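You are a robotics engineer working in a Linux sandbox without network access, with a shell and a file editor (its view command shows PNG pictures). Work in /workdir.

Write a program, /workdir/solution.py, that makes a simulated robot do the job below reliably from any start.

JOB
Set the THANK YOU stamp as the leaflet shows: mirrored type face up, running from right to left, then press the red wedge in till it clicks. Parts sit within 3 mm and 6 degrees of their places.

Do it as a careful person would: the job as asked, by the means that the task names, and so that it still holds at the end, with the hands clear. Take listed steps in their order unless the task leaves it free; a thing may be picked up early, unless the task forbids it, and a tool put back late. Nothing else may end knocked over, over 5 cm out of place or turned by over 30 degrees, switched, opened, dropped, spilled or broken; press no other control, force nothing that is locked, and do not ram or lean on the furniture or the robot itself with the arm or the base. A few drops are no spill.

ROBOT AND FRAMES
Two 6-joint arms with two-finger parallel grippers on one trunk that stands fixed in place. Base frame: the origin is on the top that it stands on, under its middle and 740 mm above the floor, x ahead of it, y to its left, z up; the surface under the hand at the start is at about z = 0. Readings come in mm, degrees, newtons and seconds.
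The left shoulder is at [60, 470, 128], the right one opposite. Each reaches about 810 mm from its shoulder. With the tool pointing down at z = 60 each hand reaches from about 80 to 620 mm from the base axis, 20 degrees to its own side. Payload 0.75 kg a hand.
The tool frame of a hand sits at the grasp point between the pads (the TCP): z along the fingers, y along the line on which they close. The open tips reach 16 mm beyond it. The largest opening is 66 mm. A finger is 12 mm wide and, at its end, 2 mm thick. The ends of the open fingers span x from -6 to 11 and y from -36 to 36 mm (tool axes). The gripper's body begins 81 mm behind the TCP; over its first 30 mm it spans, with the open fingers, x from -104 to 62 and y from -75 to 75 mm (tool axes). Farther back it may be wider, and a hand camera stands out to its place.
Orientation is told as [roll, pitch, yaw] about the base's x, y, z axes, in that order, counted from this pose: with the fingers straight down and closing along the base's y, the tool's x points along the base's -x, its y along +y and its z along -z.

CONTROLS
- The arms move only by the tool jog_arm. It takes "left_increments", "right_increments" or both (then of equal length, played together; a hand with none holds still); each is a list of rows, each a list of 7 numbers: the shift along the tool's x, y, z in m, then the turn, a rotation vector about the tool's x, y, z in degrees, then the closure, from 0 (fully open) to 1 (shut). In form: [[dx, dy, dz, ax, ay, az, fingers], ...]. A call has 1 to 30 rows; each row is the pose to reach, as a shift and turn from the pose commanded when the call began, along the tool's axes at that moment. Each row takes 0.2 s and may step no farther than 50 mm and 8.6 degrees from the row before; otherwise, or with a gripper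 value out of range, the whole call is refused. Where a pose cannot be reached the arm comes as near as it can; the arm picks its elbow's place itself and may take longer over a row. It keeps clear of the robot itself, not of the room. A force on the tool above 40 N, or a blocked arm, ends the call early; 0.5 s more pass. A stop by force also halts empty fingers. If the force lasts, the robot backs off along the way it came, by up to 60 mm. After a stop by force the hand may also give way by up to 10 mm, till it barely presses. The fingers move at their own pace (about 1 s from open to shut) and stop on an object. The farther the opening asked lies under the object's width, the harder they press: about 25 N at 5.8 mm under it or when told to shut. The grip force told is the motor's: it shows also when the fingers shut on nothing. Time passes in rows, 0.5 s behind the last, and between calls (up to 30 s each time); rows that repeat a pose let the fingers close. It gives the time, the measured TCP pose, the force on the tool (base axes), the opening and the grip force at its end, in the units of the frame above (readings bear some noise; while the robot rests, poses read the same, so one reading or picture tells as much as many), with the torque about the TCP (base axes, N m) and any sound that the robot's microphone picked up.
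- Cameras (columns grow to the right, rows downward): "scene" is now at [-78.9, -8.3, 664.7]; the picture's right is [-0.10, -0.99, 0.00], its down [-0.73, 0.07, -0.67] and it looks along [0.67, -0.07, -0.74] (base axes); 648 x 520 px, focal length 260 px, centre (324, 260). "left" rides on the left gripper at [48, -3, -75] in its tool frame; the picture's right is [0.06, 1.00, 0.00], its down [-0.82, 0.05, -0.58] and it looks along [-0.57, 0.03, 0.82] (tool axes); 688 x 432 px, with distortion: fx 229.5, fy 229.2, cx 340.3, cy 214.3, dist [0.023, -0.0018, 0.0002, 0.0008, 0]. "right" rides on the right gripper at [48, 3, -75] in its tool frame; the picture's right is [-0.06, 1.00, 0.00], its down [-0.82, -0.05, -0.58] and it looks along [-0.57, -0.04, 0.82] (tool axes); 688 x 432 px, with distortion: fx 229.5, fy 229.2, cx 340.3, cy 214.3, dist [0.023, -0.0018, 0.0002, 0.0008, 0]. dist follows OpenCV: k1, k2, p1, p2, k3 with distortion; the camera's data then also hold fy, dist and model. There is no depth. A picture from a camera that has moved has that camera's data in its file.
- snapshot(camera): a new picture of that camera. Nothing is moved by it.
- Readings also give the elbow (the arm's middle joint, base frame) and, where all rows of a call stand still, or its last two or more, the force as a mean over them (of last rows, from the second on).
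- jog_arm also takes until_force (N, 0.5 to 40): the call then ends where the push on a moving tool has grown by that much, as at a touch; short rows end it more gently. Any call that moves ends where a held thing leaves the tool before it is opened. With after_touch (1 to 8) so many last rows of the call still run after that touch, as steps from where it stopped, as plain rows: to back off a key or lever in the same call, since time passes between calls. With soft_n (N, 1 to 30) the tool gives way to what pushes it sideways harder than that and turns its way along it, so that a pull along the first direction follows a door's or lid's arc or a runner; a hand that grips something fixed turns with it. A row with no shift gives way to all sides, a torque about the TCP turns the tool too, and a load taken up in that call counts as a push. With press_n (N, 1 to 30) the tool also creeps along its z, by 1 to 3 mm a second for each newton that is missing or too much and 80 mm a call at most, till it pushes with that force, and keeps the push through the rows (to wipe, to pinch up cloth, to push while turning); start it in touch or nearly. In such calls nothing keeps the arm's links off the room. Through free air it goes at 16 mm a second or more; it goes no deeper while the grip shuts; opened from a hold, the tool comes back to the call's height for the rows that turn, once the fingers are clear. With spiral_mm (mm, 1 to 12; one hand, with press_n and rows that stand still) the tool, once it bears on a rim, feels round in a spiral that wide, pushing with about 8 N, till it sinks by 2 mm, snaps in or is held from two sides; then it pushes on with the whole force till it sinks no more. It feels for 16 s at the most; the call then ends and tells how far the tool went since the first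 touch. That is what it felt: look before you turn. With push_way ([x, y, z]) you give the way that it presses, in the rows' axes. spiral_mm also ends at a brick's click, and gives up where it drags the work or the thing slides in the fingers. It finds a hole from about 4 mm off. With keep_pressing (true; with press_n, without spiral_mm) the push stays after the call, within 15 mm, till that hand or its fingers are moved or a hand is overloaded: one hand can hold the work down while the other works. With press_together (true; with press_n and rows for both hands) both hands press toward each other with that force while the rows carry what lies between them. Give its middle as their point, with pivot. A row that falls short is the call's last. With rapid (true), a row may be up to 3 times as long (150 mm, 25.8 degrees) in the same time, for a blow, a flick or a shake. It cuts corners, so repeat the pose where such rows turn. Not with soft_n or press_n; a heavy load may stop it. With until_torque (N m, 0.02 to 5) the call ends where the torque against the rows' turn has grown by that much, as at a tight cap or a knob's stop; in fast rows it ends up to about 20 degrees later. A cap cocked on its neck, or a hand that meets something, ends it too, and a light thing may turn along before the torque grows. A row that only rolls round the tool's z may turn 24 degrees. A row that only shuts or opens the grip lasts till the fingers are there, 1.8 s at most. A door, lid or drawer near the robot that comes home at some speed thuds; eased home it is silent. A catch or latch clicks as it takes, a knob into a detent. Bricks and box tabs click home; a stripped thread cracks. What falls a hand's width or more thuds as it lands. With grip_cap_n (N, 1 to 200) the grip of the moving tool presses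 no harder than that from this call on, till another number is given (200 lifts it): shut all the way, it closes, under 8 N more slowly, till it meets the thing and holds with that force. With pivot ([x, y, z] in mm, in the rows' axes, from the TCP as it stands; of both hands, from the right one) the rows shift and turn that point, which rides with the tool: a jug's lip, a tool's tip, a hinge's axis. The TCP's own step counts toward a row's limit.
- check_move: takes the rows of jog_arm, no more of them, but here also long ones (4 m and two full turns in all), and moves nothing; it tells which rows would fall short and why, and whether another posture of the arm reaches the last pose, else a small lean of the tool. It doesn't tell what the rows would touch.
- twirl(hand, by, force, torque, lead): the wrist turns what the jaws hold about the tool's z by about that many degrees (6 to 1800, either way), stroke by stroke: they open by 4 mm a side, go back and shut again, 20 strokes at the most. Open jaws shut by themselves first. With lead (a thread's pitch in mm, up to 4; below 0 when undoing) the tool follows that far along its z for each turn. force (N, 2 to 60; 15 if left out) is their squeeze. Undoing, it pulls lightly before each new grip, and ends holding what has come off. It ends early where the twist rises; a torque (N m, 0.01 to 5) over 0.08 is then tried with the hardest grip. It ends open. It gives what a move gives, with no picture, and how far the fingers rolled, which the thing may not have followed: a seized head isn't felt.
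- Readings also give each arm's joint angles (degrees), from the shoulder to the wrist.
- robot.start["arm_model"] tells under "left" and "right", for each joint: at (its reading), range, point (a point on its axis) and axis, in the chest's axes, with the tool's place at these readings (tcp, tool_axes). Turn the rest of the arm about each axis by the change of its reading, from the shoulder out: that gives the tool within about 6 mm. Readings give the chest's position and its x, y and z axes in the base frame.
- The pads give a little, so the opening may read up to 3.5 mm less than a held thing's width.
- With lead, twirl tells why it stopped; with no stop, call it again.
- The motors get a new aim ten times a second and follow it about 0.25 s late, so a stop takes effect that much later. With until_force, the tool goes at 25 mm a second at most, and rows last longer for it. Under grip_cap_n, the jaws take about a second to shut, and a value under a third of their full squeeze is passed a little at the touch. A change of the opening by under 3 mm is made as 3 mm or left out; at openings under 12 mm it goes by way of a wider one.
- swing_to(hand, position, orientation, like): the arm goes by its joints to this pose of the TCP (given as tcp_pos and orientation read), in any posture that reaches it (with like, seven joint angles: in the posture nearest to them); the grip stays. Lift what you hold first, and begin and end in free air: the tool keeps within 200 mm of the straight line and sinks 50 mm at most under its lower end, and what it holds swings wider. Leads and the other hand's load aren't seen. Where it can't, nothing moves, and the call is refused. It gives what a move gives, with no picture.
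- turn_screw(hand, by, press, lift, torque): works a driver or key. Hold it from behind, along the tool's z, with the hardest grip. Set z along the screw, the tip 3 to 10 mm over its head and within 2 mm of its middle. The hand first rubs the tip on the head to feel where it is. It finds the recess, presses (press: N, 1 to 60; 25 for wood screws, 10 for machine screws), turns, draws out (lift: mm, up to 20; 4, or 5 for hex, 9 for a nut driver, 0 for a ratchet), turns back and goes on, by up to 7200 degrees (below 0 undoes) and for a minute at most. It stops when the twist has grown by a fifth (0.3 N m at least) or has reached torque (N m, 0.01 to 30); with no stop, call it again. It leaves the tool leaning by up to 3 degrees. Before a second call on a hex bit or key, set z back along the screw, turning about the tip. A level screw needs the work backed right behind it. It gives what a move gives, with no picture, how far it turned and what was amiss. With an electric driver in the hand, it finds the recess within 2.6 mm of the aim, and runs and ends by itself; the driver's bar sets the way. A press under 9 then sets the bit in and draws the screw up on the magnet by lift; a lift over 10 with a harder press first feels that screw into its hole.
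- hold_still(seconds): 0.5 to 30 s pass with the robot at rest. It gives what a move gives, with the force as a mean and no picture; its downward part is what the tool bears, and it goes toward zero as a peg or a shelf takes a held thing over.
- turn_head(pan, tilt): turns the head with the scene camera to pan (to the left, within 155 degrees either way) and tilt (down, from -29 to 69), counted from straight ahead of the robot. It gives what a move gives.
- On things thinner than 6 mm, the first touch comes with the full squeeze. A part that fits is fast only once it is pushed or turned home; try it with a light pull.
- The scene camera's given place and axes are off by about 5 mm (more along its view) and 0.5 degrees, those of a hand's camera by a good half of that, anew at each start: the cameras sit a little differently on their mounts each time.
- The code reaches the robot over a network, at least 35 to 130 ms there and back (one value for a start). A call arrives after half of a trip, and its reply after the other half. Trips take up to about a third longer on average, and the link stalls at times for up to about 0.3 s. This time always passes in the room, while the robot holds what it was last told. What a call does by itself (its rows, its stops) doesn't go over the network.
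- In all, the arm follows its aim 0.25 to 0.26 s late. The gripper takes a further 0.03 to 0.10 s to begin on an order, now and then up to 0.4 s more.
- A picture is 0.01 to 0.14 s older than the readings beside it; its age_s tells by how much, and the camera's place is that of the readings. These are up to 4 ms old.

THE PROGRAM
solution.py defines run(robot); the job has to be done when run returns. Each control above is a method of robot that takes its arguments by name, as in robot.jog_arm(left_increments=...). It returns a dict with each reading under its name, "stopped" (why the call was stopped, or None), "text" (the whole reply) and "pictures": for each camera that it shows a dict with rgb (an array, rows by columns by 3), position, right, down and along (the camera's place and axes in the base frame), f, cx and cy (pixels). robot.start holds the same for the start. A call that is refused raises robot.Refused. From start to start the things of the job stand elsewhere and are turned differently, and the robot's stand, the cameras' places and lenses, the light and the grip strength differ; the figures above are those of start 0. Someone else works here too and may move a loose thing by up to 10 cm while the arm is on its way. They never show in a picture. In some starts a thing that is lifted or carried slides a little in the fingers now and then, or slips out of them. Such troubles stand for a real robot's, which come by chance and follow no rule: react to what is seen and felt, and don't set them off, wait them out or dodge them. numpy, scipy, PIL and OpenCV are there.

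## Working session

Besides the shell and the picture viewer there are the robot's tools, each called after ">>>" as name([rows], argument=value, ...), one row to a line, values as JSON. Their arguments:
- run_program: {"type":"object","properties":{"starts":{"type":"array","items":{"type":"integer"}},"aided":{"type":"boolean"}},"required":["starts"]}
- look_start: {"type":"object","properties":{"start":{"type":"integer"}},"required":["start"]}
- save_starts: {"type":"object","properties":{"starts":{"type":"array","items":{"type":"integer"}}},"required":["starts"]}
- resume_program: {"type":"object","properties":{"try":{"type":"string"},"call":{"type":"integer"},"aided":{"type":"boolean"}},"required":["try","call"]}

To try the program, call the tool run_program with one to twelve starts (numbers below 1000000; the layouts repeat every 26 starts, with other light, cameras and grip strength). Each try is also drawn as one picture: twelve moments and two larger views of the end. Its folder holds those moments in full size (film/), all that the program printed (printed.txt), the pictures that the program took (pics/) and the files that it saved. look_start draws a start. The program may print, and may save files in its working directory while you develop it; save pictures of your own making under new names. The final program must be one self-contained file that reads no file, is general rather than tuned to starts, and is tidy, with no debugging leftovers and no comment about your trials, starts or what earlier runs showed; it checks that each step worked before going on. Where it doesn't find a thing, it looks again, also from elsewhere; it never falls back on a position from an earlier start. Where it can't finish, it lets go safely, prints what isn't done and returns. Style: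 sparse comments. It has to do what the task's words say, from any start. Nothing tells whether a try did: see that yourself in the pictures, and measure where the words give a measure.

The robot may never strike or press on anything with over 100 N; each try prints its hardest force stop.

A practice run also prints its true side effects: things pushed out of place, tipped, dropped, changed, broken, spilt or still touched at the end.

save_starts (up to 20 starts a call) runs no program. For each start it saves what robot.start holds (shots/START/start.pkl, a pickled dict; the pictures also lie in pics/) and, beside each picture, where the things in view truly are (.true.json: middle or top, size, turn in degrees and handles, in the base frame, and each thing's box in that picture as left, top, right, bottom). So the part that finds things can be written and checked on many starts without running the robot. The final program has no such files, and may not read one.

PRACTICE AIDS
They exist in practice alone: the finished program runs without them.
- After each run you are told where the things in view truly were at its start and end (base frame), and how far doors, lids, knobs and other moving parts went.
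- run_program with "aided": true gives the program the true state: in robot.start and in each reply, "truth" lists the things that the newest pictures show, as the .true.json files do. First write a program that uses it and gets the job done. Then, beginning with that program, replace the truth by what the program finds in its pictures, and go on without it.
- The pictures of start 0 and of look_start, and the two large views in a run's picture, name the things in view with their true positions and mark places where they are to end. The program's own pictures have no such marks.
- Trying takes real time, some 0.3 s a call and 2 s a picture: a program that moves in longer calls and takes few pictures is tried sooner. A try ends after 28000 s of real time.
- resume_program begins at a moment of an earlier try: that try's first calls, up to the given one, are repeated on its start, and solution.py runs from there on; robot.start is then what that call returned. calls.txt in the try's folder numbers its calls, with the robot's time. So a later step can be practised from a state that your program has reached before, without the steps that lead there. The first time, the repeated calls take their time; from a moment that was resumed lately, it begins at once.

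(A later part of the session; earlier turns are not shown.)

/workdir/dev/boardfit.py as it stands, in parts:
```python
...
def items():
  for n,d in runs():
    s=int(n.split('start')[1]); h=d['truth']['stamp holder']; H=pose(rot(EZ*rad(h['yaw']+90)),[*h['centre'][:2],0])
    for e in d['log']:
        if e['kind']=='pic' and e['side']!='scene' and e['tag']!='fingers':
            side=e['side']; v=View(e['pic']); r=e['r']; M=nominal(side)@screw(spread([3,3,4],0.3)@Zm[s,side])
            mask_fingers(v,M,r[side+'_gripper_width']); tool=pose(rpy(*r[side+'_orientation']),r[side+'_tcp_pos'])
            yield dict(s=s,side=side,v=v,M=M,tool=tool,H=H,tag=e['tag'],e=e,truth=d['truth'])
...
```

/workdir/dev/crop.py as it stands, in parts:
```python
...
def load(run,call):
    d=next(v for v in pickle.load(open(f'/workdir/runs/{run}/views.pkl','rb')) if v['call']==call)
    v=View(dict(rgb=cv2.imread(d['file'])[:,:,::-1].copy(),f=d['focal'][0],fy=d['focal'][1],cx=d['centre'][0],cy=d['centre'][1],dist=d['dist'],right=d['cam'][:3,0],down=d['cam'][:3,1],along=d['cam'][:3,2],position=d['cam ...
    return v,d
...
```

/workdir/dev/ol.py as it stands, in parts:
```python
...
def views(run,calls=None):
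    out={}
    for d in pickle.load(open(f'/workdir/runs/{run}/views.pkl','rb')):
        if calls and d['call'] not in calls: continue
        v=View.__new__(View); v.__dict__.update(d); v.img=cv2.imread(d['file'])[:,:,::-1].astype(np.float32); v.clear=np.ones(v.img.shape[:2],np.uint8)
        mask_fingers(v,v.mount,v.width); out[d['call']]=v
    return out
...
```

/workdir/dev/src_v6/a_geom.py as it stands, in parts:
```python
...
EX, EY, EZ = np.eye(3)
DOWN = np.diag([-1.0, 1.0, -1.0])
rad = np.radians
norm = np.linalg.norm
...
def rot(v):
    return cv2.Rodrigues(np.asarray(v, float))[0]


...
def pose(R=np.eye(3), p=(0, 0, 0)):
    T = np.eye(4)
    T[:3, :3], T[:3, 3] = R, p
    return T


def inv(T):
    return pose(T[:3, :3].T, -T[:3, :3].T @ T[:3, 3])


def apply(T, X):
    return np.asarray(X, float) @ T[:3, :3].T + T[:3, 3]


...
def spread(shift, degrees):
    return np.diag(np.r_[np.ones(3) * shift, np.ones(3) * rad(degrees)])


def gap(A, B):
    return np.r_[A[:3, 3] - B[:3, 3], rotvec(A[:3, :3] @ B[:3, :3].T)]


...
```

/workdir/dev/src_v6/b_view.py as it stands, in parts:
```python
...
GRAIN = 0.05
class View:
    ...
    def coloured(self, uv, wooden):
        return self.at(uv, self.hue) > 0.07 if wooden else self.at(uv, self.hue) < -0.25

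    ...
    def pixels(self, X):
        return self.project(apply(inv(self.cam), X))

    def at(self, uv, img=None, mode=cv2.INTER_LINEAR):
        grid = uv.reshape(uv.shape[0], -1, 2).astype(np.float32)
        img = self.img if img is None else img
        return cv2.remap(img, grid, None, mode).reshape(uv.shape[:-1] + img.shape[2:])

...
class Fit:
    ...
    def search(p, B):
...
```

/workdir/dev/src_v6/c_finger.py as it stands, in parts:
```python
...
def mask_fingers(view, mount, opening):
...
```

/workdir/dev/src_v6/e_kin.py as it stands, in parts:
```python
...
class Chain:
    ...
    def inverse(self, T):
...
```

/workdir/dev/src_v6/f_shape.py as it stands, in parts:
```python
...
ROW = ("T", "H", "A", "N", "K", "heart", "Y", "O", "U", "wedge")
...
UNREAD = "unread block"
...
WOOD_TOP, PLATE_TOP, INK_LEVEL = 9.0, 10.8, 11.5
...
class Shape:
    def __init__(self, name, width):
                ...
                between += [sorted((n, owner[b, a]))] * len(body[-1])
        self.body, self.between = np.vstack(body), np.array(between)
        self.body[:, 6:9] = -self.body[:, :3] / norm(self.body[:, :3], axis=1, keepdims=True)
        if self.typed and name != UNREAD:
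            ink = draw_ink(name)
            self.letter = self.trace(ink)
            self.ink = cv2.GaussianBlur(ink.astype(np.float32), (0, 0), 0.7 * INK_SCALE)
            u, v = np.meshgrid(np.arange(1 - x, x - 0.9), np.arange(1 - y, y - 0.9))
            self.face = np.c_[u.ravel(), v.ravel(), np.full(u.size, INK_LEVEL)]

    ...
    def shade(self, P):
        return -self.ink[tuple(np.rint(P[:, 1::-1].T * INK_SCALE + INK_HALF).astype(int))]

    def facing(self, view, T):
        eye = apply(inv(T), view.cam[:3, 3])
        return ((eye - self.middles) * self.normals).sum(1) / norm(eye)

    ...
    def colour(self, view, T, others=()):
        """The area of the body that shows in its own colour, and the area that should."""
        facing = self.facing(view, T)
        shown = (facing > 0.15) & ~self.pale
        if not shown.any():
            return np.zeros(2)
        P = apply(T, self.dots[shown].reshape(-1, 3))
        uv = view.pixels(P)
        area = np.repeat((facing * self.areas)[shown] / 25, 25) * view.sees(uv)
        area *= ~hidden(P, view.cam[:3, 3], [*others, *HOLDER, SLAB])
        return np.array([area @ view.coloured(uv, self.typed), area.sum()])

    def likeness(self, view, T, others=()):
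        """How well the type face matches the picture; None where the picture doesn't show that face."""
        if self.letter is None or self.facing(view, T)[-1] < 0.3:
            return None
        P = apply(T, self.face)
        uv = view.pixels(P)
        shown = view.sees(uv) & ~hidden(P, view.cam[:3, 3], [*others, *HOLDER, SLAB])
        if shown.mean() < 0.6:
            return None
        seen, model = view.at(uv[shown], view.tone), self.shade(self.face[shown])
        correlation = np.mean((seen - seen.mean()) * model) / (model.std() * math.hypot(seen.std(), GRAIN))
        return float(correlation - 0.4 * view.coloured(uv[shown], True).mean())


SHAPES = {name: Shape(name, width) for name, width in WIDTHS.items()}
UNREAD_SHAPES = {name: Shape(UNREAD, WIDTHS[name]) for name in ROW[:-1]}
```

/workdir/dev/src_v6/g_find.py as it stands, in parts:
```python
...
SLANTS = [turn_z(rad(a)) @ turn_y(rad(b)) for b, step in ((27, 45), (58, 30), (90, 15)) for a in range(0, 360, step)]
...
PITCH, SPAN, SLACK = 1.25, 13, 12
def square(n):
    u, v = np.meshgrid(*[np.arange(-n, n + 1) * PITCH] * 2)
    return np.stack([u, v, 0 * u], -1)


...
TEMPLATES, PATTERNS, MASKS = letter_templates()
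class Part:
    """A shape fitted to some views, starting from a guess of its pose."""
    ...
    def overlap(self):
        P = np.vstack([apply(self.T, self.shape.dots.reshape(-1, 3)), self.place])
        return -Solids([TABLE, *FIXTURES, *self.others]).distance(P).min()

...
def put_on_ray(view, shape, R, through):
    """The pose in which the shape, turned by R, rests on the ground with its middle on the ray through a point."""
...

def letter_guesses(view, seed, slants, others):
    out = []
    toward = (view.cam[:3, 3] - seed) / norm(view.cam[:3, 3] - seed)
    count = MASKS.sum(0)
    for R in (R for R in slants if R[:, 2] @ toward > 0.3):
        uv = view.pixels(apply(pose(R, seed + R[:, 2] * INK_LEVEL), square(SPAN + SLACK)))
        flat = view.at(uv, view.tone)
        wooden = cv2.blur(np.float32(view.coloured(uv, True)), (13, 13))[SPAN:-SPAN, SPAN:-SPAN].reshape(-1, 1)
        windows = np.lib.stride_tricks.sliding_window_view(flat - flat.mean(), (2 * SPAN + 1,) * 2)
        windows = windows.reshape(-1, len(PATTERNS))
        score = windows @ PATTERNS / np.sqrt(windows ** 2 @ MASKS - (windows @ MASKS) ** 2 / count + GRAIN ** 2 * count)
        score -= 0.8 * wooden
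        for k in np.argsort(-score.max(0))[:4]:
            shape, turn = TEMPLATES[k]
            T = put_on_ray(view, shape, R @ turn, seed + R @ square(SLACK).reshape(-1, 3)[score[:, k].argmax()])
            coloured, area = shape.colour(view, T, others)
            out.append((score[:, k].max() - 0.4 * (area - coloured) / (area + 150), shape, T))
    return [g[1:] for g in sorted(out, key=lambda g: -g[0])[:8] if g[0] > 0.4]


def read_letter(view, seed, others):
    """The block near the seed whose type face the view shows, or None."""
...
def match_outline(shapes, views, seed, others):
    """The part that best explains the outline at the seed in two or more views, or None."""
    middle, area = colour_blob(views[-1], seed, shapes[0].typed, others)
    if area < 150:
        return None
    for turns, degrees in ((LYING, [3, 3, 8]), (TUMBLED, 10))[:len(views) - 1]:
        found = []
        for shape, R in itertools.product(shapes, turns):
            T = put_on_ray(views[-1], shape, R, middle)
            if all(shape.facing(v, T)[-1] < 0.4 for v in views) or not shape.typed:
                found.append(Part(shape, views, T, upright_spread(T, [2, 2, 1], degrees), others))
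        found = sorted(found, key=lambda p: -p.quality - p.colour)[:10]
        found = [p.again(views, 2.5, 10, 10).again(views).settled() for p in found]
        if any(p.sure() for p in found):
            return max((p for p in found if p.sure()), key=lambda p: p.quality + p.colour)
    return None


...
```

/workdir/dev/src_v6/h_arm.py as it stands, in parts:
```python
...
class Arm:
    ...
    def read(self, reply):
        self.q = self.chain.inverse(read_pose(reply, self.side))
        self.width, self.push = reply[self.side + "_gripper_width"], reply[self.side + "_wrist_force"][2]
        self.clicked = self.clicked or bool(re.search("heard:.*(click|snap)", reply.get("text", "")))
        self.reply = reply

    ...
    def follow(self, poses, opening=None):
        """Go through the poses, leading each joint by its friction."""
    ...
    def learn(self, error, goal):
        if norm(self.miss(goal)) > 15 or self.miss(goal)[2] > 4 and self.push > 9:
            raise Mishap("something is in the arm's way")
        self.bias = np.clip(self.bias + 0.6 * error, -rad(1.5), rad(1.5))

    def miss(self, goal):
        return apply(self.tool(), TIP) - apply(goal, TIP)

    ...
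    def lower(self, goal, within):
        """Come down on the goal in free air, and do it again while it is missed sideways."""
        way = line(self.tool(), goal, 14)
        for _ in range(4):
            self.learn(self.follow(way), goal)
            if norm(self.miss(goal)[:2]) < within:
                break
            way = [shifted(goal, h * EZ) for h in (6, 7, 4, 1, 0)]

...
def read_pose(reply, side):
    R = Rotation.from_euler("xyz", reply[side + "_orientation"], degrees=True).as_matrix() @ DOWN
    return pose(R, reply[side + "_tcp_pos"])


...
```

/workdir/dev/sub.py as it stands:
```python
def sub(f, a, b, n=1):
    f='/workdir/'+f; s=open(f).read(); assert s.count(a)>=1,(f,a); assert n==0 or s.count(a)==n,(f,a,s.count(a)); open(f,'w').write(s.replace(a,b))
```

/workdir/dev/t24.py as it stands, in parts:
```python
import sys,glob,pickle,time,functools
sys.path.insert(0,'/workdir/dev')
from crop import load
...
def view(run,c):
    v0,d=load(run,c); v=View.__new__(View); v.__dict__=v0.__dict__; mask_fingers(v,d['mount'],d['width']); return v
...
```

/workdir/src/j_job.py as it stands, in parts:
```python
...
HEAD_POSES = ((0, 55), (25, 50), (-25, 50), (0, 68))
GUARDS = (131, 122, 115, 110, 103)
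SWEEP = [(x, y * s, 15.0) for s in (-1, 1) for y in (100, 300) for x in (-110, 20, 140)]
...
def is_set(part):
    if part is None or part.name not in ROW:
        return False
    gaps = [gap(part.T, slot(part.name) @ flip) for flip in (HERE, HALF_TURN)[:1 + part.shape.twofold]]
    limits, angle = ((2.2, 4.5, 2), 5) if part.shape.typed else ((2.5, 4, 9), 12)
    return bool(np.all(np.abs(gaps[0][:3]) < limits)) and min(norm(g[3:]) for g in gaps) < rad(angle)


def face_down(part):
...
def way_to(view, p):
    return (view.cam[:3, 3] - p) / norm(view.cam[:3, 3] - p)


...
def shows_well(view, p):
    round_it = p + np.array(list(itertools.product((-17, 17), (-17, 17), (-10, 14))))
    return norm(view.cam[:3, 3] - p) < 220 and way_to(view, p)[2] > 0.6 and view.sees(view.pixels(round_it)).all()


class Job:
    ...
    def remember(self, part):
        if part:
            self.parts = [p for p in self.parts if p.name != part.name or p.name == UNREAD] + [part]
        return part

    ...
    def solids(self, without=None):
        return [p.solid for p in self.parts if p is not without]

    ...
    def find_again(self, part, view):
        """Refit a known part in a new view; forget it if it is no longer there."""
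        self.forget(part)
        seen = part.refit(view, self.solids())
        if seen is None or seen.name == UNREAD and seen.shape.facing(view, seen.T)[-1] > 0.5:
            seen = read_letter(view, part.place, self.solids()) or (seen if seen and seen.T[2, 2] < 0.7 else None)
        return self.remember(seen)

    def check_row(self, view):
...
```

```bash
cd /workdir; cat > dev/t26.py <<'EOF'
import re,glob,numpy as np,collections
C=collections.defaultdict(list)
for f in sorted(glob.glob('/workdir/runs/0[23][09]_*/notes.txt')):
    prev=0; side=None
    for l in open(f):
        m=re.match(r'\s*(\d+) ',l)
        if not m: continue
        c=int(m[1]); s=re.search(r'> (set_in_row|set_aside) (\w+)|> take .*<(left|right) ',l)
        if s: side=s[2] or s[3]
        k=re.search(r'lower \[\s*(\S+)\s+(\S+)\s+(\S+?)\s*\] az\S+ lean\d+ (\S+) ->.*miss \[\s*(\S+)\s+(\S+)\s+(\S+?)\s*\]',l)
        if k and k[4]=='0.8': C[side,int(float(k[2])//40)].append((c-prev,float(k[5]),float(k[6]),f.split('/')[3]))
        prev=c
for k,v in sorted(C.items()):
    n=np.array([x[0] for x in v]); e=np.array([x[1:3] for x in v])
    print(k,len(v),np.bincount(n)[1:],'x rms %.2f'%e[:,0].std(),[(x[3],x[1],x[2]) for x in v if abs(x[1])>1.0])
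EOF
python3 dev/t26.py; cat src/e_kin.py | sed -n 1,75p
```

```text
('left', -3) 4 [4] x rms 0.35 []
('left', -2) 14 [8 2 2 2] x rms 0.62 [('029_start141', -1.8, -0.2)]
('left', -1) 25 [10  5  4  6] x rms 0.51 [('029_start141', -1.1, -1.4), ('030_start148', -1.1, 0.0)]
('left', 0) 42 [24  3  8  7] x rms 0.42 [('030_start145', 1.1, -0.0)]
('left', 1) 35 [15  7  4  9] x rms 0.61 [('029_start136', -1.1, -0.2), ('030_start141', -1.3, 0.1), ('030_start147', 2.1, 0.5)]
('left', 2) 37 [ 6 17  7  5  2] x rms 0.61 [('029_start134', 1.8, 1.0), ('029_start139', -1.1, -1.3), ('030_start150', -1.9, 0.1)]
('right', -3) 5 [3 1 0 1] x rms 0.29 []
('right', -2) 31 [15  4  4  8] x rms 0.61 [('030_start147', 1.4, -0.9), ('030_start148', 1.1, 1.4), ('030_start151', -1.7, 0.3)]
('right', -1) 32 [15  3  1 13] x rms 0.69 [('029_start130', -1.3, -1.1), ('029_start134', -1.7, -0.3), ('030_start142', -1.1, 0.2), ('030_start144', -1.8, 1.5)]
('right', 0) 12 [5 2 1 4] x rms 0.97 [('029_start137', 2.4, -0.7), ('030_start150', 2.6, 0.6)]
('right', 1) 15 [7 1 1 6] x rms 0.98 [('030_start144', -2.8, -0.1), ('030_start148', 2.1, 0.6)]
('right', 2) 8 [2 3 0 2 1] x rms 0.56 []


# The arms: nominal kinematics, and the errors of the readings as learnt from pictures of the board

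SIDES = ("left", "right")
JOINT_RANGE = rad([[-170, -100, 32, -150, 8, -170], [170, 66, 172, 150, 120, 170]])
JOINT_EASE = rad([[10, 15, 45, 40, 20, 12], [10, 15, 15, 40, 12, 12]])
JOINT_STIFFNESS = np.array([260, 260, 260, 120, 120, 60]) * 1e3
UPPER_ARM, FOREARM, HAND = np.array([59.55, 0, 300]), 300.0, 199.7


def column(x, y, r, height):
    slab = box((-r, r), (-0.27 * r, 0.27 * r), (0, height))
    return [(pose(turn_z(rad(a)), (x, y, 0)), slab) for a in range(0, 180, 30)]


def shoulder_stands(r, height):
    return column(60, 470, r, height) + column(60, -470, r, height)


MAST = [(HERE, box((-60, 24), (-24, 24), (0, 400)))]
STANDS = column(0, 0, 56, 12) + column(0, 0, 44, 50) + shoulder_stands(100, 22) + shoulder_stands(62, 150)


class Chain:
    def __init__(self, side):
        self.sign = -1 if side == "left" else 1
        self.shoulder = np.array([60.0, -470.0 * self.sign, 128.0])

    def links(self, q):
        """The tool's pose, the elbow and the wrist."""
        R = turn_z(self.sign * q[0]) @ turn_y(q[1])
        elbow = self.shoulder + R @ UPPER_ARM
        R = R @ turn_y(q[2])
        wrist = elbow + FOREARM * R[:, 2]
        R = R @ turn_z(self.sign * q[3]) @ turn_y(q[4]) @ turn_z(self.sign * q[5])
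        return pose(R, wrist + HAND * R[:, 2]), elbow, wrist

    def forward(self, q):
        return self.links(q)[0]

    def inverse(self, T):
        w = T[:3, 3] - HAND * T[:3, 2] - self.shoulder
        r, upper = math.hypot(w[0], w[1]), norm(UPPER_ARM)
        c = (r * r + w[2] ** 2 - upper ** 2 - FOREARM ** 2) / (2 * upper * FOREARM)
        bend, crook = math.acos(min(1, max(-1, c))), math.atan2(UPPER_ARM[0], UPPER_ARM[2])
        swing = math.atan2(w[1], w[0])
        lift = math.atan2(r, w[2]) - math.atan2(FOREARM * math.sin(bend), upper + FOREARM * math.cos(bend))
        M = (turn_z(swing) @ turn_y(lift + bend)).T @ T[:3, :3]
        return np.array([self.sign * swing, lift - crook, bend + crook, self.sign * math.atan2(M[1, 2], M[0, 2]),
                         math.acos(min(1, max(-1, M[2, 2]))), self.sign * math.atan2(M[2, 1], -M[2, 0])])

    @staticmethod
    def strain(q):
        room = (q - JOINT_RANGE) * [[1], [-1]] / JOINT_EASE
        return 4 * float((np.maximum(0, 1 - room) ** 2).sum()) if room.min() > 0 else np.inf

    def friction(self, q):
        """The middle and the half width of the band in which the joints rest, counted from their command."""
        r = norm((self.forward(q)[:3, 3] - self.shoulder)[:2]) / 500
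        return rad([0, 1.1 * r, 0.46, 0, 0.05, 0]), rad([0.13, 0.8 * r, 0.48, 0.2, 0.25, 0.2])


class Calibration:
    """Kalman filter over the board's place and, for each arm, its joint offsets, base and tool."""

    def __init__(self):
        arm = np.r_[rad([0.7, 1, 1, 3, 3, 3]), 2, 2, 2.5, rad([0.3, 0.4, 0.1]), 0.7, 0.5, 1, rad([0.15] * 3)]
        self.x = np.zeros(3 + 2 * len(arm))
        self.P = np.diag(np.r_[0, 0, 0, arm, arm] ** 2)
        self.chains = {side: Chain(side) for side in SIDES}
        self.place_board(HERE)

    def place_board(self, board):
        self.board0 = pose(turn_z(math.atan2(board[1, 0], board[0, 0])), [*board[:2, 3], 0])
```

```bash
cd /workdir; cat > dev/t27.py <<'EOF'
import sys,pickle,glob
exec(''.join(open(f).read() for f in sorted(glob.glob('/workdir/src/*.py'))))
np.set_printoptions(precision=2,suppress=True,linewidth=170)
for run,side,a,b in (('030_start150','right',123,134),('030_start144','right',490,502),('029_start137','right',0,0)):
    L=pickle.load(open(f'/workdir/runs/{run}/log.pkl','rb'))['log']; ch=Chain(side); aim=None
    for i,(name,kw,r) in enumerate(L):
        if r=='refused': continue
        if name=='swing_to' and kw['hand']==side: aim=pose(Rotation.from_euler('xyz',kw['orientation'],degrees=True).as_matrix()@DOWN,kw['position'])
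        if name=='jog_arm' and side+'_increments' in kw:
            row=np.array(kw[side+'_increments'][-1]); aim=aim@pose(rot(rad(row[3:6])),row[:3]*1000)
            if a<=i+1<=b:
                q=ch.inverse(read_pose(r,side)); qa=ch.inverse(aim)
                print(i+1,'q',np.degrees(q),'q-aim',np.degrees(q-qa),r[side+'_tcp_pos'],r[side+'_wrist_force'])
    print()
EOF
python3 dev/t27.py
```

```text
123 q [67.97 49.21 39.3   1.79 95.   -8.66] q-aim [-0.15  1.93 -0.47 -0.09  0.44  0.12] [261.9, 45.6, 87.5] [4.9, 10.3, 0.0]
125 q [67.97 50.08 42.86  1.74 92.18 -8.64] q-aim [-0.37 -0.18  1.53  0.11 -0.66 -0.51] [260.7, 42.2, 60.6] [0.0, 0.3, 1.2]
126 q [68.36 50.74 41.91  1.55 92.63 -8.24] q-aim [-0.15  0.24  1.65  0.   -0.79 -0.31] [258.3, 44.4, 59.1] [2.5, 5.7, 2.1]
127 q [68.24 50.79 40.33  1.87 93.4  -8.24] q-aim [ 0.07  0.44  0.58 -0.11 -0.33  0.13] [259.5, 47.2, 66.7] [0.0, 1.9, 2.4]
128 q [68.24 50.29 40.62  1.34 93.73 -8.25] q-aim [-0.06  0.12  0.42 -0.08  0.15  0.16] [260.5, 45.0, 70.1] [-0.1, -0.9, 1.5]
130 q [68.23 51.25 40.62  1.97 93.17 -8.44] q-aim [ 0.09  0.61 -0.09 -0.1   0.39  0.04] [258.9, 46.6, 60.7] [-1.2, -2.7, 2.1]
131 q [68.16 51.28 41.    1.62 92.69 -7.94] q-aim [ 0.03  0.87 -0.12  0.11  0.19  0.08] [260.8, 46.1, 58.4] [0.9, 3.1, 1.9]
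132 q [68.67 50.77 41.18  1.78 93.07 -8.41] q-aim [ 0.25  0.62 -0.13 -0.19  0.56  0.25] [255.2, 46.8, 62.6] [-0.1, 1.8, 2.2]
133 q [67.99 50.96 40.79  1.63 92.94 -8.31] q-aim [ 0.11  0.76 -0.6   0.11  0.64 -0.09] [262.4, 45.8, 62.6] [0.3, 0.9, 3.3]
134 q [67.97 49.64 43.89  1.6  90.13 -8.02] q-aim [-0.3  -0.75  0.2  -0.36  0.22  0.61] [262.6, 45.5, 59.2] [2.8, 3.2, 17.8]

490 q [ 64.47  49.22  40.8    5.52  80.08 -26.37] q-aim [-0.    2.66 -0.45 -0.16  0.43  0.08] [301.7, 79.9, 82.9] [8.0, 17.3, 0.9]
492 q [ 64.15  47.53  46.85   5.72  74.35 -26.66] q-aim [ 0.19  2.39 -0.11 -0.23  0.16  0.38] [304.2, 78.1, 68.9] [8.3, 16.4, 0.6]
494 q [ 64.11  48.04  47.26   5.69  73.96 -27.17] q-aim [ 0.01  0.71  0.06 -0.26  0.15  0.02] [304.4, 77.1, 61.3] [-2.9, -4.8, 1.6]
495 q [ 64.09  47.8   47.71   5.94  73.65 -27.09] q-aim [-0.17  0.59  0.64 -0.04 -0.19 -0.05] [303.7, 77.0, 61.5] [1.8, 4.2, 1.2]
496 q [ 64.09  47.53  47.01   5.64  74.03 -26.91] q-aim [-0.2   0.31  0.34 -0.22 -0.01  0.03] [305.3, 78.1, 68.1] [1.7, 2.0, 3.6]
497 q [ 64.39  47.56  47.82   5.76  73.58 -26.83] q-aim [ 0.06  0.16  1.12 -0.16 -0.45  0.11] [301.4, 78.1, 63.3] [-4.4, -9.0, -0.2]
498 q [ 64.18  48.2   48.32   5.96  72.3  -27.3 ] q-aim [ 0.24  0.22  0.39 -0.02  0.13 -0.09] [303.7, 78.9, 54.6] [0.8, 2.0, 3.0]
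499 q [ 64.2   48.41  48.64   5.76  72.01 -26.98] q-aim [ 0.14  0.35  0.47  0.17  0.15 -0.14] [303.8, 78.2, 50.7] [-1.4, -2.4, 1.8]
500 q [ 63.98  47.21  50.08   5.98  71.76 -27.38] q-aim [ 0.28  2.52 -0.48 -0.09  0.79  0.2 ] [303.8, 74.5, 55.0] [4.2, 11.0, -1.6]
501 q [ 63.99  47.17  50.15   5.98  71.72 -27.38] q-aim [ 0.29  2.48 -0.4  -0.09  0.75  0.2 ] [303.7, 74.4, 55.0] [2.3, 5.6, 0.9]
502 q [ 63.89  46.48  42.48   5.66  79.88 -26.68] q-aim [ 0.01  2.36  0.51  0.11  0.13 -0.36] [305.4, 74.7, 101.9] [-0.8, 0.4, -4.3]
```

```bash
cd /workdir; cat > /tmp/ed.py <<'EOF'
import sys; sys.path.insert(0,'/workdir/dev')
from sub import sub
J='src/j_job.py'; F='src/f_shape.py'; G='src/g_find.py'; H='src/h_arm.py'
sub(H,'''        for _ in range(4):
            self.learn(self.follow(way), goal)
            if norm(self.miss(goal)[:2]) < within:
''','''        for lenience in (1, 1, 1.2, 1.5, 1.8, 2):
            self.learn(self.follow(way), goal)
            if norm(self.miss(goal)[:2]) < within * lenience:
''')
sub(J,'''    limits, angle = ((2.2, 4.5, 2), 5) if part.shape.typed else ((2.5, 4, 9), 12)
    return bool(''','''    limits, angle = ((2.2, 4.5, 2), 5) if part.shape.typed else ((2.5, 4, 9), 12)
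    if part.name == ROW[-2] and gaps[0][1] > WEDGE_PLAY:
        return False
    return bool(''')
sub(J,'''GUARDS = (131''','''WEDGE_PLAY = 2.6
GUARDS = (131''')
sub(F,'''            self.face = np.c_[u.ravel(), v.ravel(), np.full(u.size, INK_LEVEL)]''','''            self.face = np.c_[u.ravel(), v.ravel(), np.full(u.size, PLATE_TOP)]''')
sub(F,'''        seen, model = view.at(uv[shown], view.tone), self.shade(self.face[shown])
        correlation = np.mean((seen - seen.mean()) * model) / (model.std() * math.hypot(seen.std(), GRAIN))
''','''        face, way = self.face[shown], apply(inv(T), view.cam[:3, 3]) - PLATE_TOP * EZ
        relief = np.min([self.shade(face + way * h / way[2]) for h in np.linspace(0, self.half[2] - PLATE_TOP, 3)], 0)
        both = np.c_[view.at(uv[shown], view.tone), relief]
        seen, model = (both - face @ np.linalg.lstsq(face, both, rcond=None)[0]).T  # less the light's slope
        correlation = np.mean(seen * model) / (model.std() * math.hypot(seen.std(), GRAIN))
''')
sub(F,'''        shown = (facing > 0.15) & ~self.pale
        if not shown.any():''','''        shown = (facing > 0.15) & ~self.pale
        shown[-1] |= self.name == UNREAD and facing[-1] > 0.3
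        if not shown.any():''')
sub(F,'''        return np.array([area @ view.coloured(uv, self.typed), area.sum()])''','''        return np.array([area @ (view.coloured(uv, self.typed) != np.repeat(self.pale[shown], 25)), area.sum()])''')
sub(G,'''            T = put_on_ray(views[-1], shape, R, middle)
            if all(shape.facing(v, T)[-1] < 0.4 for v in views) or not shape.typed:
                found.append(''','''            if R[2, 2] < 0.7 or not shape.typed:
                T = put_on_ray(views[-1], shape, R, middle)
                found.append(''')
sub(J,'''        if seen is None or seen.name == UNREAD and seen.shape.facing(view, seen.T)[-1] > 0.5:
            seen = read_letter(view, part.place, self.solids()) or (seen if seen and seen.T[2, 2] < 0.7 else None)
        return self.remember(seen)
''','''        if seen is None or seen.shape.typed and seen.shape.facing(view, seen.T)[-1] > 0.5 and (seen.match or 0) < 0.9:
            letter = read_letter(view, part.place, self.solids())
            if letter and (seen is None or letter.match > (seen.match or 0) + 0.03):
                seen = letter
        return None if seen and seen.name == UNREAD and seen.T[2, 2] > 0.7 else self.remember(seen)
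''')
EOF
python3 /tmp/ed.py; awk 'length>120{print FILENAME": "FNR}' src/*.py; grep -n 'def gap' -A6 src/a_geom.py; grep -n 'def hidden' -A16 src/*.py; grep -n "def in_holder" -A4 src/*.py
```

```text
76:def gap(A, B):
77-    return np.r_[A[:3, 3] - B[:3, 3], rotvec(A[:3, :3] @ B[:3, :3].T)]
78-
79-
80-def box(x, y, z):
81-    return np.array([sorted(x), sorted(y), sorted(z)], float).T
82-
src/a_geom.py:84:def hidden(P, eye, boxes):
src/a_geom.py-85-    """Which of the points P a box (pose, corners) hides from the eye."""
src/a_geom.py-86-    out = np.zeros(len(P), bool)
src/a_geom.py-87-    for T, (lo, hi) in boxes:
src/a_geom.py-88-        back = inv(T)
src/a_geom.py-89-        p = apply(back, P)
src/a_geom.py-90-        d = apply(back, eye) - p + 1e-9
src/a_geom.py-91-        a, b = (lo + 0.3 - p) / d, (hi - 0.3 - p) / d
src/a_geom.py-92-        near, far = np.minimum(a, b).max(1), np.maximum(a, b).min(1)
src/a_geom.py-93-        out |= (near < far) & (far > 0) & (near < 1)
src/a_geom.py-94-    return out
src/a_geom.py-95-
src/a_geom.py-96-
src/a_geom.py-97-class Solids:
src/a_geom.py-98-    def __init__(self, boxes):
src/a_geom.py-99-        self.turns = np.array([T[:3, :3] for T, _ in boxes])
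src/a_geom.py-100-        self.middles = np.array([apply(T, corners.mean(0)) for T, corners in boxes])
src/d_board.py:44:def in_holder(p):
src/d_board.py-45-    return abs(p[0]) < 24 and abs(p[1]) < 102
src/d_board.py-46-
src/d_board.py-47-
src/d_board.py-48-def ground_height(p):
```

```bash
cd /workdir; cat > dev/t28.py <<'EOF'
import sys,glob,pickle,time,functools
sys.path.insert(0,'/workdir/dev')
from crop import load
src=sys.argv[1]
exec(''.join(open(f).read() for f in sorted(glob.glob(f'/workdir/{src}/*.py'))))
np.set_printoptions(precision=1,suppress=True,linewidth=170)
def view(run,c):
    v0,d=load(run,c); v=View.__new__(View); v.__dict__=v0.__dict__; mask_fingers(v,d['mount'],d['width']); return v,d
for run,calls,seed,names in (('030_start144',(34,36,38),(-108.5,170.9,12.5),'T'),('030_start144',(44,47,49,51),(-108.5,170.9,12.5),'T'),('029_start141',(32,34),(-40.8,324.6,12.5),['heart','T','Y','O']),('025_start4',(94,97,99,102),(-2.7,-59.7,32.5),'H'),('025_start11',(113,116,118,120),(-1.8,-55,32.5),'H'),('027_start51',(49,51,54,57),(155.5,77.9,12.5),'T')):
    V=[view(run,c) for c in calls]; others=[(T,SHAPES[n].box) for n,T in V[0][1]['parts'].items()]
    for k in range(2,len(V)+1):
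        p=match_outline([UNREAD_SHAPES[n] for n in names],[v for v,_ in V[:k]],np.array(seed),others)
        print(run,k,p and (p.place,p.T[:3,2],'%.2f %.2f'%(p.quality,p.colour)))
D=pickle.load(open('/tmp/w/faces.pkl','rb')); rng=np.random.default_rng(1)
S=[d for d in D if d['lying']]+[D[i] for i in rng.permutation(len(D))[:500] if not D[i]['lying']]
ok=none=bad=0
for d in S:
    v,e=view(d['run'],d['call']); seed=d['T'][:3,3]+np.r_[rng.normal(0,4,2),0]
    if not shows_well(v,d['T'][:3,3]): continue
    p=read_letter(v,seed,d['others'])
    good=p and p.name==d['name'] and norm(p.place-d['T'][:3,3])<5 and p.T[:3,2]@d['T'][:3,2]>.95 and (p.T[:3,1]@d['T'][:3,1]>.9 or p.shape.twofold)
    ok+=bool(good); none+=p is None; bad+=bool(p and not good)
    if not good: print(d['run'],d['call'],d['name'],d['lying'],'%.2f'%d['fac'],p and (p.name,p.place-d['T'][:3,3],'%.2f %.2f'%(p.match,p.quality)))
print(ok,none,bad)
EOF
export OMP_NUM_THREADS=1; python3 dev/t28.py src > /tmp/w/a.txt 2>&1 & python3 dev/t28.py dev/src_v6 > /tmp/w/b.txt 2>&1; wait; cat /tmp/w/a.txt; echo OLD; cat /tmp/w/b.txt
```

```text
030_start144 2 None
030_start144 3 (array([-107.1,  173. ,    7.3]), array([-0.7,  0.7,  0. ]), '0.53 1.00')
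030_start144 2 (array([-106.5,  173.7,    7.3]), array([-0.7,  0.7,  0. ]), '0.49 0.99')
030_start144 3 None
030_start144 4 (array([-106.9,  173.1,    7.3]), array([-0.7,  0.7,  0. ]), '0.44 0.98')
029_start141 2 (array([-38.9, 327.6,  10.8]), array([-0., -0., -1.]), '0.55 1.00')
025_start4 2 None
025_start4 3 (array([ -1.1, -61.7,  35.4]), array([-0.6, -0.1, -0.8]), '0.47 0.99')
025_start4 4 (array([ -1.1, -61.6,  35.6]), array([-0.6, -0. , -0.8]), '0.50 0.99')
025_start11 2 None
025_start11 3 (array([ -0.8, -58.5,  35.5]), array([ 0.5, -0. , -0.9]), '0.57 0.99')
025_start11 4 (array([ -0.9, -58.6,  35.4]), array([ 0.5, -0. , -0.8]), '0.53 0.99')
027_start51 2 None
027_start51 3 (array([171.8,  82.4,  15.4]), array([-0.2,  0.9, -0.4]), '0.51 1.00')
027_start51 4 (array([171.7,  82.2,  15.3]), array([-0.2,  0.9, -0.4]), '0.51 1.00')
029_start130 144 K True 0.31 None
029_start133 15 A True 0.30 None
030_start144 180 T True 0.65 None
118 3 0
OLD
030_start144 2 None
030_start144 3 (array([-104.5,  170.7,    7.3]), array([ 0.7, -0.7, -0. ]), '0.47 0.87')
030_start144 2 (array([-106.5,  173.7,    7.3]), array([-0.7,  0.7,  0. ]), '0.49 0.99')
030_start144 3 None
030_start144 4 None
029_start141 2 (array([-38.9, 327.6,  10.8]), array([-0., -0., -1.]), '0.55 1.00')
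025_start4 2 None
025_start4 3 (array([ -1.1, -61.7,  35.4]), array([-0.6, -0.1, -0.8]), '0.47 0.99')
025_start4 4 (array([ -1.1, -61.6,  35.6]), array([-0.6, -0. , -0.8]), '0.50 0.99')
025_start11 2 None
025_start11 3 (array([ -0.8, -58.5,  35.5]), array([ 0.5, -0. , -0.9]), '0.57 0.99')
025_start11 4 (array([ -0.9, -58.6,  35.4]), array([ 0.5, -0. , -0.8]), '0.53 0.99')
027_start51 2 None
027_start51 3 (array([171.8,  82.4,  15.5]), array([-0.2,  0.9, -0.5]), '0.51 1.00')
027_start51 4 (array([171.7,  82.2,  15.3]), array([-0.2,  0.9, -0.4]), '0.51 1.00')
029_start130 144 K True 0.31 None
029_start133 15 A True 0.30 ('heart', array([-2.7,  7.9, 12.3]), '0.74 0.36')
030_start144 49 T True 0.65 None
030_start144 112 T True 0.65 None
030_start144 180 T True 0.65 None
116 4 1
```

```bash
cd /workdir; cat > dev/t29.py <<'EOF'
import sys,glob,pickle,time,functools
sys.path.insert(0,'/workdir/dev')
from crop import load
exec(''.join(open(f).read() for f in sorted(glob.glob(f'/workdir/src/*.py'))))
np.set_printoptions(precision=1,suppress=True,linewidth=170)
def view(run,c):
    v0,d=load(run,c); v=View.__new__(View); v.__dict__=v0.__dict__; mask_fingers(v,d['mount'],d['width']); return v,d
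D=pickle.load(open('/tmp/w/faces.pkl','rb')); rng=np.random.default_rng(1)
for d in D:
    if d['lying'] and d['fac']>0.45:
        v,e=view(d['run'],d['call']); r=[]
        for k in range(8):
            seed=d['T'][:3,3]+np.r_[rng.normal(0,3,2),rng.uniform(0,5)]
            p=read_letter(v,seed,d['others']); g=letter_guesses(v,seed,SLANTS,d['others'])
            r.append((p and p.name,[i for i,(s,T) in enumerate(g) if s.name==d['name']][:1],len(g)))
        q=Part(SHAPES[d['name']],[v],d['T'],spread(2,4),d['others'])
        print(d['run'],d['call'],d['name'],'m%.2f q%.2f c%.2f o%.1f'%(q.match,q.quality,q.colour,q.overlap()),' '.join('%s%s/%d'%x for x in r))
EOF
OMP_NUM_THREADS=1 python3 dev/t29.py
```

```text
029_start130 21 K m0.94 q0.61 c1.00 o0.6 K[0]/8 K[0]/8 K[0]/8 K[0]/8 K[0]/8 K[0]/8 K[0]/8 K[0]/8
029_start130 150 K m0.91 q0.48 c0.97 o0.2 K[0]/8 K[0]/8 K[0]/8 K[0]/8 K[0]/8 K[0]/8 K[0]/8 K[0]/8
029_start133 17 K m0.95 q0.68 c0.97 o0.3 K[0]/8 K[0]/8 K[0]/8 K[0]/8 K[0]/8 K[0]/8 K[0]/8 K[0]/8
029_start133 19 A m0.91 q0.60 c1.00 o0.4 A[0]/8 A[2]/8 A[1]/8 A[0]/8 A[0]/8 A[0]/8 A[0]/8 A[0]/8
029_start139 39 K m0.94 q0.71 c1.00 o-0.1 K[0]/8 K[0]/8 K[0]/8 K[0]/8 K[0]/8 K[0]/8 K[0]/8 K[0]/8
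029_start140 23 A m0.93 q0.49 c1.00 o-0.1 A[0]/8 A[2]/8 A[0]/8 A[1]/8 A[0]/8 A[0]/8 A[0]/8 A[1]/8
030_start144 30 O m0.92 q0.51 c1.00 o-0.2 O[0]/8 O[0]/8 O[0]/8 O[0]/8 O[0]/8 O[0]/8 O[0]/8 O[0]/8
030_start144 36 T m0.84 q0.58 c1.00 o-0.2 None[]/8 T[4]/8 T[2]/8 T[2]/8 T[2]/8 None[]/8 T[2]/8 None[]/8
030_start144 49 T m0.82 q0.61 c1.00 o-0.1 T[2]/8 T[3]/8 T[3]/8 T[3]/8 T[3]/8 None[]/8 None[]/8 T[2]/8
030_start144 112 T m0.83 q0.58 c1.00 o-0.1 T[2]/8 None[]/8 T[2]/8 T[2]/8 None[]/8 T[2]/8 T[4]/8 T[1]/8
030_start144 180 T m0.83 q0.59 c1.00 o-0.2 None[]/8 heart[]/8 None[]/8 T[2]/8 None[]/8 None[]/8 T[2]/8 T[2]/8
030_start144 256 O m0.89 q0.57 c0.98 o0.1 O[0]/8 O[1]/8 O[1]/8 O[0]/8 O[0]/8 O[1]/8 O[1]/8 O[0]/8
030_start144 260 T m0.86 q0.62 c1.00 o-0.2 None[]/8 T[1]/8 T[2]/8 T[3]/8 T[1]/8 T[1]/8 T[2]/8 T[1]/8
030_start146 24 U m0.94 q0.73 c1.00 o0.2 U[1]/8 U[0]/8 U[0]/8 U[0]/8 U[0]/8 U[0]/8 U[0]/8 U[0]/8
030_start149 124 K m0.92 q0.68 c1.00 o0.1 K[0]/8 K[0]/8 K[0]/8 K[0]/8 K[0]/8 K[0]/8 K[0]/8 K[0]/8
```

```bash
cd /workdir; cat > dev/t30.py <<'EOF'
import sys,glob,pickle,time,functools
sys.path.insert(0,'/workdir/dev')
from crop import load
exec(''.join(open(f).read() for f in sorted(glob.glob(f'/workdir/src/*.py'))))
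np.set_printoptions(precision=1,suppress=True,linewidth=170)
def view(run,c):
    v0,d=load(run,c); v=View.__new__(View); v.__dict__=v0.__dict__; mask_fingers(v,d['mount'],d['width']); return v,d
D=pickle.load(open('/tmp/w/faces.pkl','rb')); rng=np.random.default_rng(1)
d=next(d for d in D if d['run']=='030_start144' and d['call']==180 and d['name']=='T')
v,e=view(d['run'],d['call']); print(d['T'])
for k in range(10):
    seed=d['T'][:3,3]+np.r_[rng.normal(0,3,2),rng.uniform(0,5)]
    print('seed',seed)
    toward=way_to(v,seed); count=MASKS.sum(0); out=[]
    for R in (R for R in SLANTS if R[:, 2] @ toward > 0.3):
        uv = v.pixels(apply(pose(R, seed + R[:, 2] * INK_LEVEL), square(SPAN + SLACK)))
        flat = v.at(uv, v.tone)
        wooden = cv2.blur(np.float32(v.coloured(uv, True)), (13, 13))[SPAN:-SPAN, SPAN:-SPAN].reshape(-1, 1)
        windows = np.lib.stride_tricks.sliding_window_view(flat - flat.mean(), (2 * SPAN + 1,) * 2).reshape(-1, len(PATTERNS))
        score = windows @ PATTERNS / np.sqrt(windows ** 2 @ MASKS - (windows @ MASKS) ** 2 / count + GRAIN ** 2 * count)-0.8 * wooden
        for rank,k in enumerate(np.argsort(-score.max(0))[:30]):
            shape, turn = TEMPLATES[k]
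            T = put_on_ray(v, shape, R @ turn, seed + R @ square(SLACK).reshape(-1, 3)[score[:, k].argmax()])
            c,a=shape.colour(v,T,d['others']); out.append((score[:,k].max()-0.4*(a-c)/(a+150),score[:,k].max(),shape.name,rank,np.degrees(norm(gap(T,d['T'])[3:])),norm(gap(T,d['T'])[:3])))
    out.sort(reverse=True)
    print('  top',[('%.2f %.2f %s r%d %.0f %.0f'%o) for o in out[:5]]); print('  T',[(i,'%.2f %.2f %s r%d %.0f %.0f'%o) for i,o in enumerate(out) if o[2]=='T' and o[4]<30][:3])
    p=read_letter(v,seed,d['others']); print('  ',p and (p.name,p.place,p.T[:3,2],'m%.2f q%.2f c%.2f mass%.0f'%(p.match,p.quality,p.colour,p.mass),p.flat))
EOF
OMP_NUM_THREADS=1 python3 dev/t30.py
```

```text
[[  -0.    -0.7   -0.7 -107. ]
 [   0.    -0.7    0.7  172.8]
 [  -1.     0.     0.     7.3]
 [   0.     0.     0.     1. ]]
seed [-106.   175.3    8.1]
  top ['0.79 0.79 heart r0 105 24', '0.76 0.76 heart r1 119 26', '0.75 0.75 T r2 2 1', '0.74 0.78 heart r0 120 13', '0.74 0.77 heart r1 105 12']
  T [(2, '0.75 0.75 T r2 2 1'), (27, '0.64 0.64 T r10 22 4'), (38, '0.62 0.70 T r11 20 5')]
   ('T', array([-106.7,  172.4,    7.3]), array([-0.7,  0.7,  0. ]), 'm0.83 q0.57 c1.00 mass46', True)
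seed [-110.9  175.6    9.5]
  top ['0.79 0.79 heart r0 105 25', '0.77 0.77 heart r1 119 26', '0.74 0.77 heart r1 105 12', '0.73 0.78 heart r0 120 13', '0.73 0.73 heart r2 91 22']
  T [(8, '0.70 0.70 T r8 2 2'), (36, '0.62 0.69 T r11 20 5'), (37, '0.61 0.62 T r14 22 4')]
   None
seed [-108.6  174.6   10.1]
  top ['0.79 0.79 heart r0 105 24', '0.78 0.78 heart r1 119 26', '0.74 0.77 heart r0 105 12', '0.73 0.73 T r4 2 1', '0.72 0.77 heart r1 120 13']
  T [(3, '0.73 0.73 T r4 2 1'), (37, '0.62 0.63 T r13 22 4'), (39, '0.62 0.70 T r10 20 6')]
   None
seed [-106.1  172.9   10. ]
  top ['0.78 0.78 heart r0 105 25', '0.77 0.77 heart r1 119 26', '0.75 0.75 T r2 2 1', '0.74 0.78 heart r0 120 13', '0.73 0.83 heart r0 136 13']
  T [(2, '0.75 0.75 T r2 2 1'), (27, '0.64 0.65 T r10 22 4'), (42, '0.61 0.69 T r11 20 5')]
   ('T', array([-106.7,  172.4,    7.3]), array([-0.7,  0.7,  0. ]), 'm0.83 q0.57 c1.00 mass46', True)
seed [-109.2  172.3    8.9]
  top ['0.78 0.78 heart r0 105 24', '0.77 0.77 heart r1 119 26', '0.74 0.77 heart r0 105 12', '0.72 0.77 heart r1 120 13', '0.72 0.72 heart r2 91 23']
  T [(8, '0.70 0.70 T r8 2 0'), (24, '0.65 0.66 T r8 22 4'), (54, '0.59 0.67 T r14 20 6')]
   None
seed [-105.2  173.     9.4]
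  top ['0.79 0.79 heart r0 105 25', '0.77 0.77 heart r1 119 26', '0.75 0.75 T r2 2 1', '0.73 0.78 heart r0 120 13', '0.73 0.73 heart r2 91 22']
  T [(2, '0.75 0.75 T r2 2 1'), (37, '0.61 0.69 T r11 20 5'), (40, '0.60 0.61 T r15 22 4')]
   ('T', array([-106.7,  172.4,    7.3]), array([-0.7,  0.7,  0. ]), 'm0.83 q0.57 c1.00 mass46', True)
seed [-109.4  172.1   11.1]
  top ['0.79 0.79 heart r0 105 25', '0.77 0.77 heart r1 119 25', '0.74 0.77 heart r0 105 12', '0.73 0.73 heart r2 91 22', '0.73 0.77 heart r1 120 13']
  T [(11, '0.68 0.68 T r9 2 1'), (25, '0.65 0.66 T r9 22 4'), (58, '0.59 0.68 T r12 20 6')]
   None
seed [-107.9  176.7   12.2]
  top ['0.78 0.78 heart r0 105 25', '0.77 0.77 heart r1 119 26', '0.75 0.78 heart r0 105 12', '0.73 0.77 heart r1 120 14', '0.73 0.73 heart r2 91 22']
  T [(6, '0.71 0.71 T r8 2 1'), (43, '0.61 0.63 T r13 22 4'), (47, '0.60 0.67 T r13 20 5')]
   None
seed [-115.2  167.2   10. ]
  top ['0.80 0.80 heart r0 105 25', '0.77 0.77 heart r1 119 27', '0.75 0.75 T r2 2 1', '0.74 0.78 heart r0 120 13', '0.74 0.77 heart r1 105 12']
  T [(2, '0.75 0.75 T r2 2 1'), (17, '0.65 0.66 T r8 22 4'), (36, '0.61 0.68 T r11 20 5')]
   ('T', array([-106.7,  172.4,    7.3]), array([-0.7,  0.7,  0. ]), 'm0.83 q0.57 c1.00 mass46', True)
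seed [-108.3  173.5   12.2]
  top ['0.80 0.80 heart r0 105 25', '0.78 0.78 heart r1 119 26', '0.73 0.76 heart r1 105 12', '0.73 0.77 heart r0 120 13', '0.73 0.73 heart r2 91 22']
  T [(5, '0.73 0.73 T r4 2 1'), (30, '0.64 0.65 T r10 22 4'), (45, '0.60 0.67 T r13 20 5')]
   None
```

```bash
cd /workdir; cat > /tmp/ed.py <<'EOF'
import sys; sys.path.insert(0,'/workdir/dev')
from sub import sub
J='src/j_job.py'; F='src/f_shape.py'; G='src/g_find.py'; H='src/h_arm.py'
sub(F,'''        return float(correlation - 0.4 * view.coloured(uv[shown], True).mean())
''','''        wrong_ink = np.average(view.coloured(uv[shown], False) != (self.name == "heart"), weights=relief ** 4 + 1e-9)
        return float(correlation - 0.4 * view.coloured(uv[shown], True).mean() - 0.3 * wrong_ink)
''')
sub(G,'''def letter_guesses(view, seed, slants, others):
''','''def varied(guesses, count, alike):
    """The best of these (score, shape, ...), but only so many alike in shape."""
    out = []
    for guess in sorted((g for g in guesses if g[0] > 0.4), key=lambda g: -g[0]):
        if len(out) < count and sum(g[1] is guess[1] for g in out) < alike:
            out.append(guess)
    return out


def letter_guesses(view, seed, slants, others):
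''')
sub(G,'''        for k in np.argsort(-score.max(0))[:4]:
            shape, turn = TEMPLATES[k]
            T = put_on_ray(view, shape, R @ turn, seed + R @ square(SLACK).reshape(-1, 3)[score[:, k].argmax()])
            coloured, area = shape.colour(view, T, others)
            out.append((score[:, k].max() - 0.4 * (area - coloured) / (area + 150), shape, T))
    return [g[1:] for g in sorted(out, key=lambda g: -g[0])[:8] if g[0] > 0.4]
''','''        places = seed + square(SLACK).reshape(-1, 3)[score.argmax(0)] @ R.T
        for best, shape, turn, p in varied(zip(score.max(0), *zip(*TEMPLATES), places), 5, 2):
            T = put_on_ray(view, shape, R @ turn, p)
            coloured, area = shape.colour(view, T, others)
            out.append((best - 0.4 * (area - coloured) / (area + 150), shape, T))
    return [g[1:] for g in varied(out, 10, 3)]
''')
EOF
python3 /tmp/ed.py; awk 'length>120{print FILENAME": "FNR}' src/*.py; export OMP_NUM_THREADS=1; python3 dev/t29.py > /tmp/w/a.txt 2>&1 & python3 dev/t28.py src > /tmp/w/b.txt 2>&1; wait; cat /tmp/w/a.txt; tail -n +17 /tmp/w/b.txt
```

```text
029_start130 21 K m0.94 q0.61 c1.00 o0.6 K[0]/10 K[0]/10 K[0]/10 K[0]/10 K[0]/10 K[0]/10 K[0]/10 K[0]/10
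029_start130 150 K m0.91 q0.48 c0.97 o0.2 K[0]/10 K[0]/10 K[0]/10 K[0]/10 K[0]/10 K[0]/10 K[0]/10 K[0]/10
029_start133 17 K m0.95 q0.68 c0.97 o0.3 K[0]/10 K[0]/10 K[0]/10 K[0]/10 K[0]/10 K[0]/10 K[0]/10 K[0]/10
029_start133 19 A m0.91 q0.60 c1.00 o0.4 A[0]/10 A[2]/10 A[1]/10 A[0]/10 A[0]/10 A[0]/10 A[0]/10 A[0]/10
029_start139 39 K m0.94 q0.71 c1.00 o-0.1 K[0]/10 K[0]/10 K[0]/10 K[0]/10 K[0]/10 K[0]/10 K[0]/10 K[0]/10
029_start140 23 A m0.93 q0.49 c1.00 o-0.1 A[0]/10 A[2]/10 A[0]/10 A[1]/10 A[0]/10 A[0]/10 A[0]/10 A[1]/10
030_start144 30 O m0.92 q0.51 c1.00 o-0.2 O[0]/10 O[0]/10 O[0]/10 O[0]/10 O[0]/10 O[0]/10 O[0]/10 O[0]/10
030_start144 36 T m0.84 q0.58 c1.00 o-0.2 T[3]/10 T[3]/10 T[2]/10 T[2]/10 T[2]/10 T[3]/10 T[2]/10 T[3]/10
030_start144 49 T m0.82 q0.61 c1.00 o-0.1 T[2]/10 T[3]/10 T[3]/10 T[3]/10 T[3]/10 T[3]/10 T[3]/10 T[2]/10
030_start144 112 T m0.83 q0.58 c1.00 o-0.1 T[2]/10 T[3]/10 T[2]/10 T[2]/10 T[2]/10 T[2]/10 T[3]/9 T[1]/10
030_start144 180 T m0.83 q0.59 c1.00 o-0.2 T[3]/10 T[3]/10 T[3]/10 T[2]/10 T[3]/10 T[3]/10 T[2]/10 T[2]/10
030_start144 256 O m0.89 q0.57 c0.98 o0.1 O[0]/10 O[1]/10 O[1]/10 O[0]/10 O[0]/10 O[1]/10 O[1]/10 O[0]/10
030_start144 260 T m0.86 q0.62 c1.00 o-0.2 T[3]/10 T[1]/10 T[2]/10 T[3]/9 T[1]/10 T[1]/10 T[2]/10 T[1]/10
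030_start146 24 U m0.94 q0.73 c1.00 o0.2 U[1]/10 U[0]/10 U[0]/10 U[0]/10 U[0]/10 U[0]/10 U[0]/10 U[0]/10
030_start149 124 K m0.92 q0.68 c1.00 o0.1 K[0]/10 K[0]/10 K[0]/10 K[0]/10 K[0]/10 K[0]/10 K[0]/10 K[0]/10
029_start133 15 A True 0.30 None
119 2 0
```

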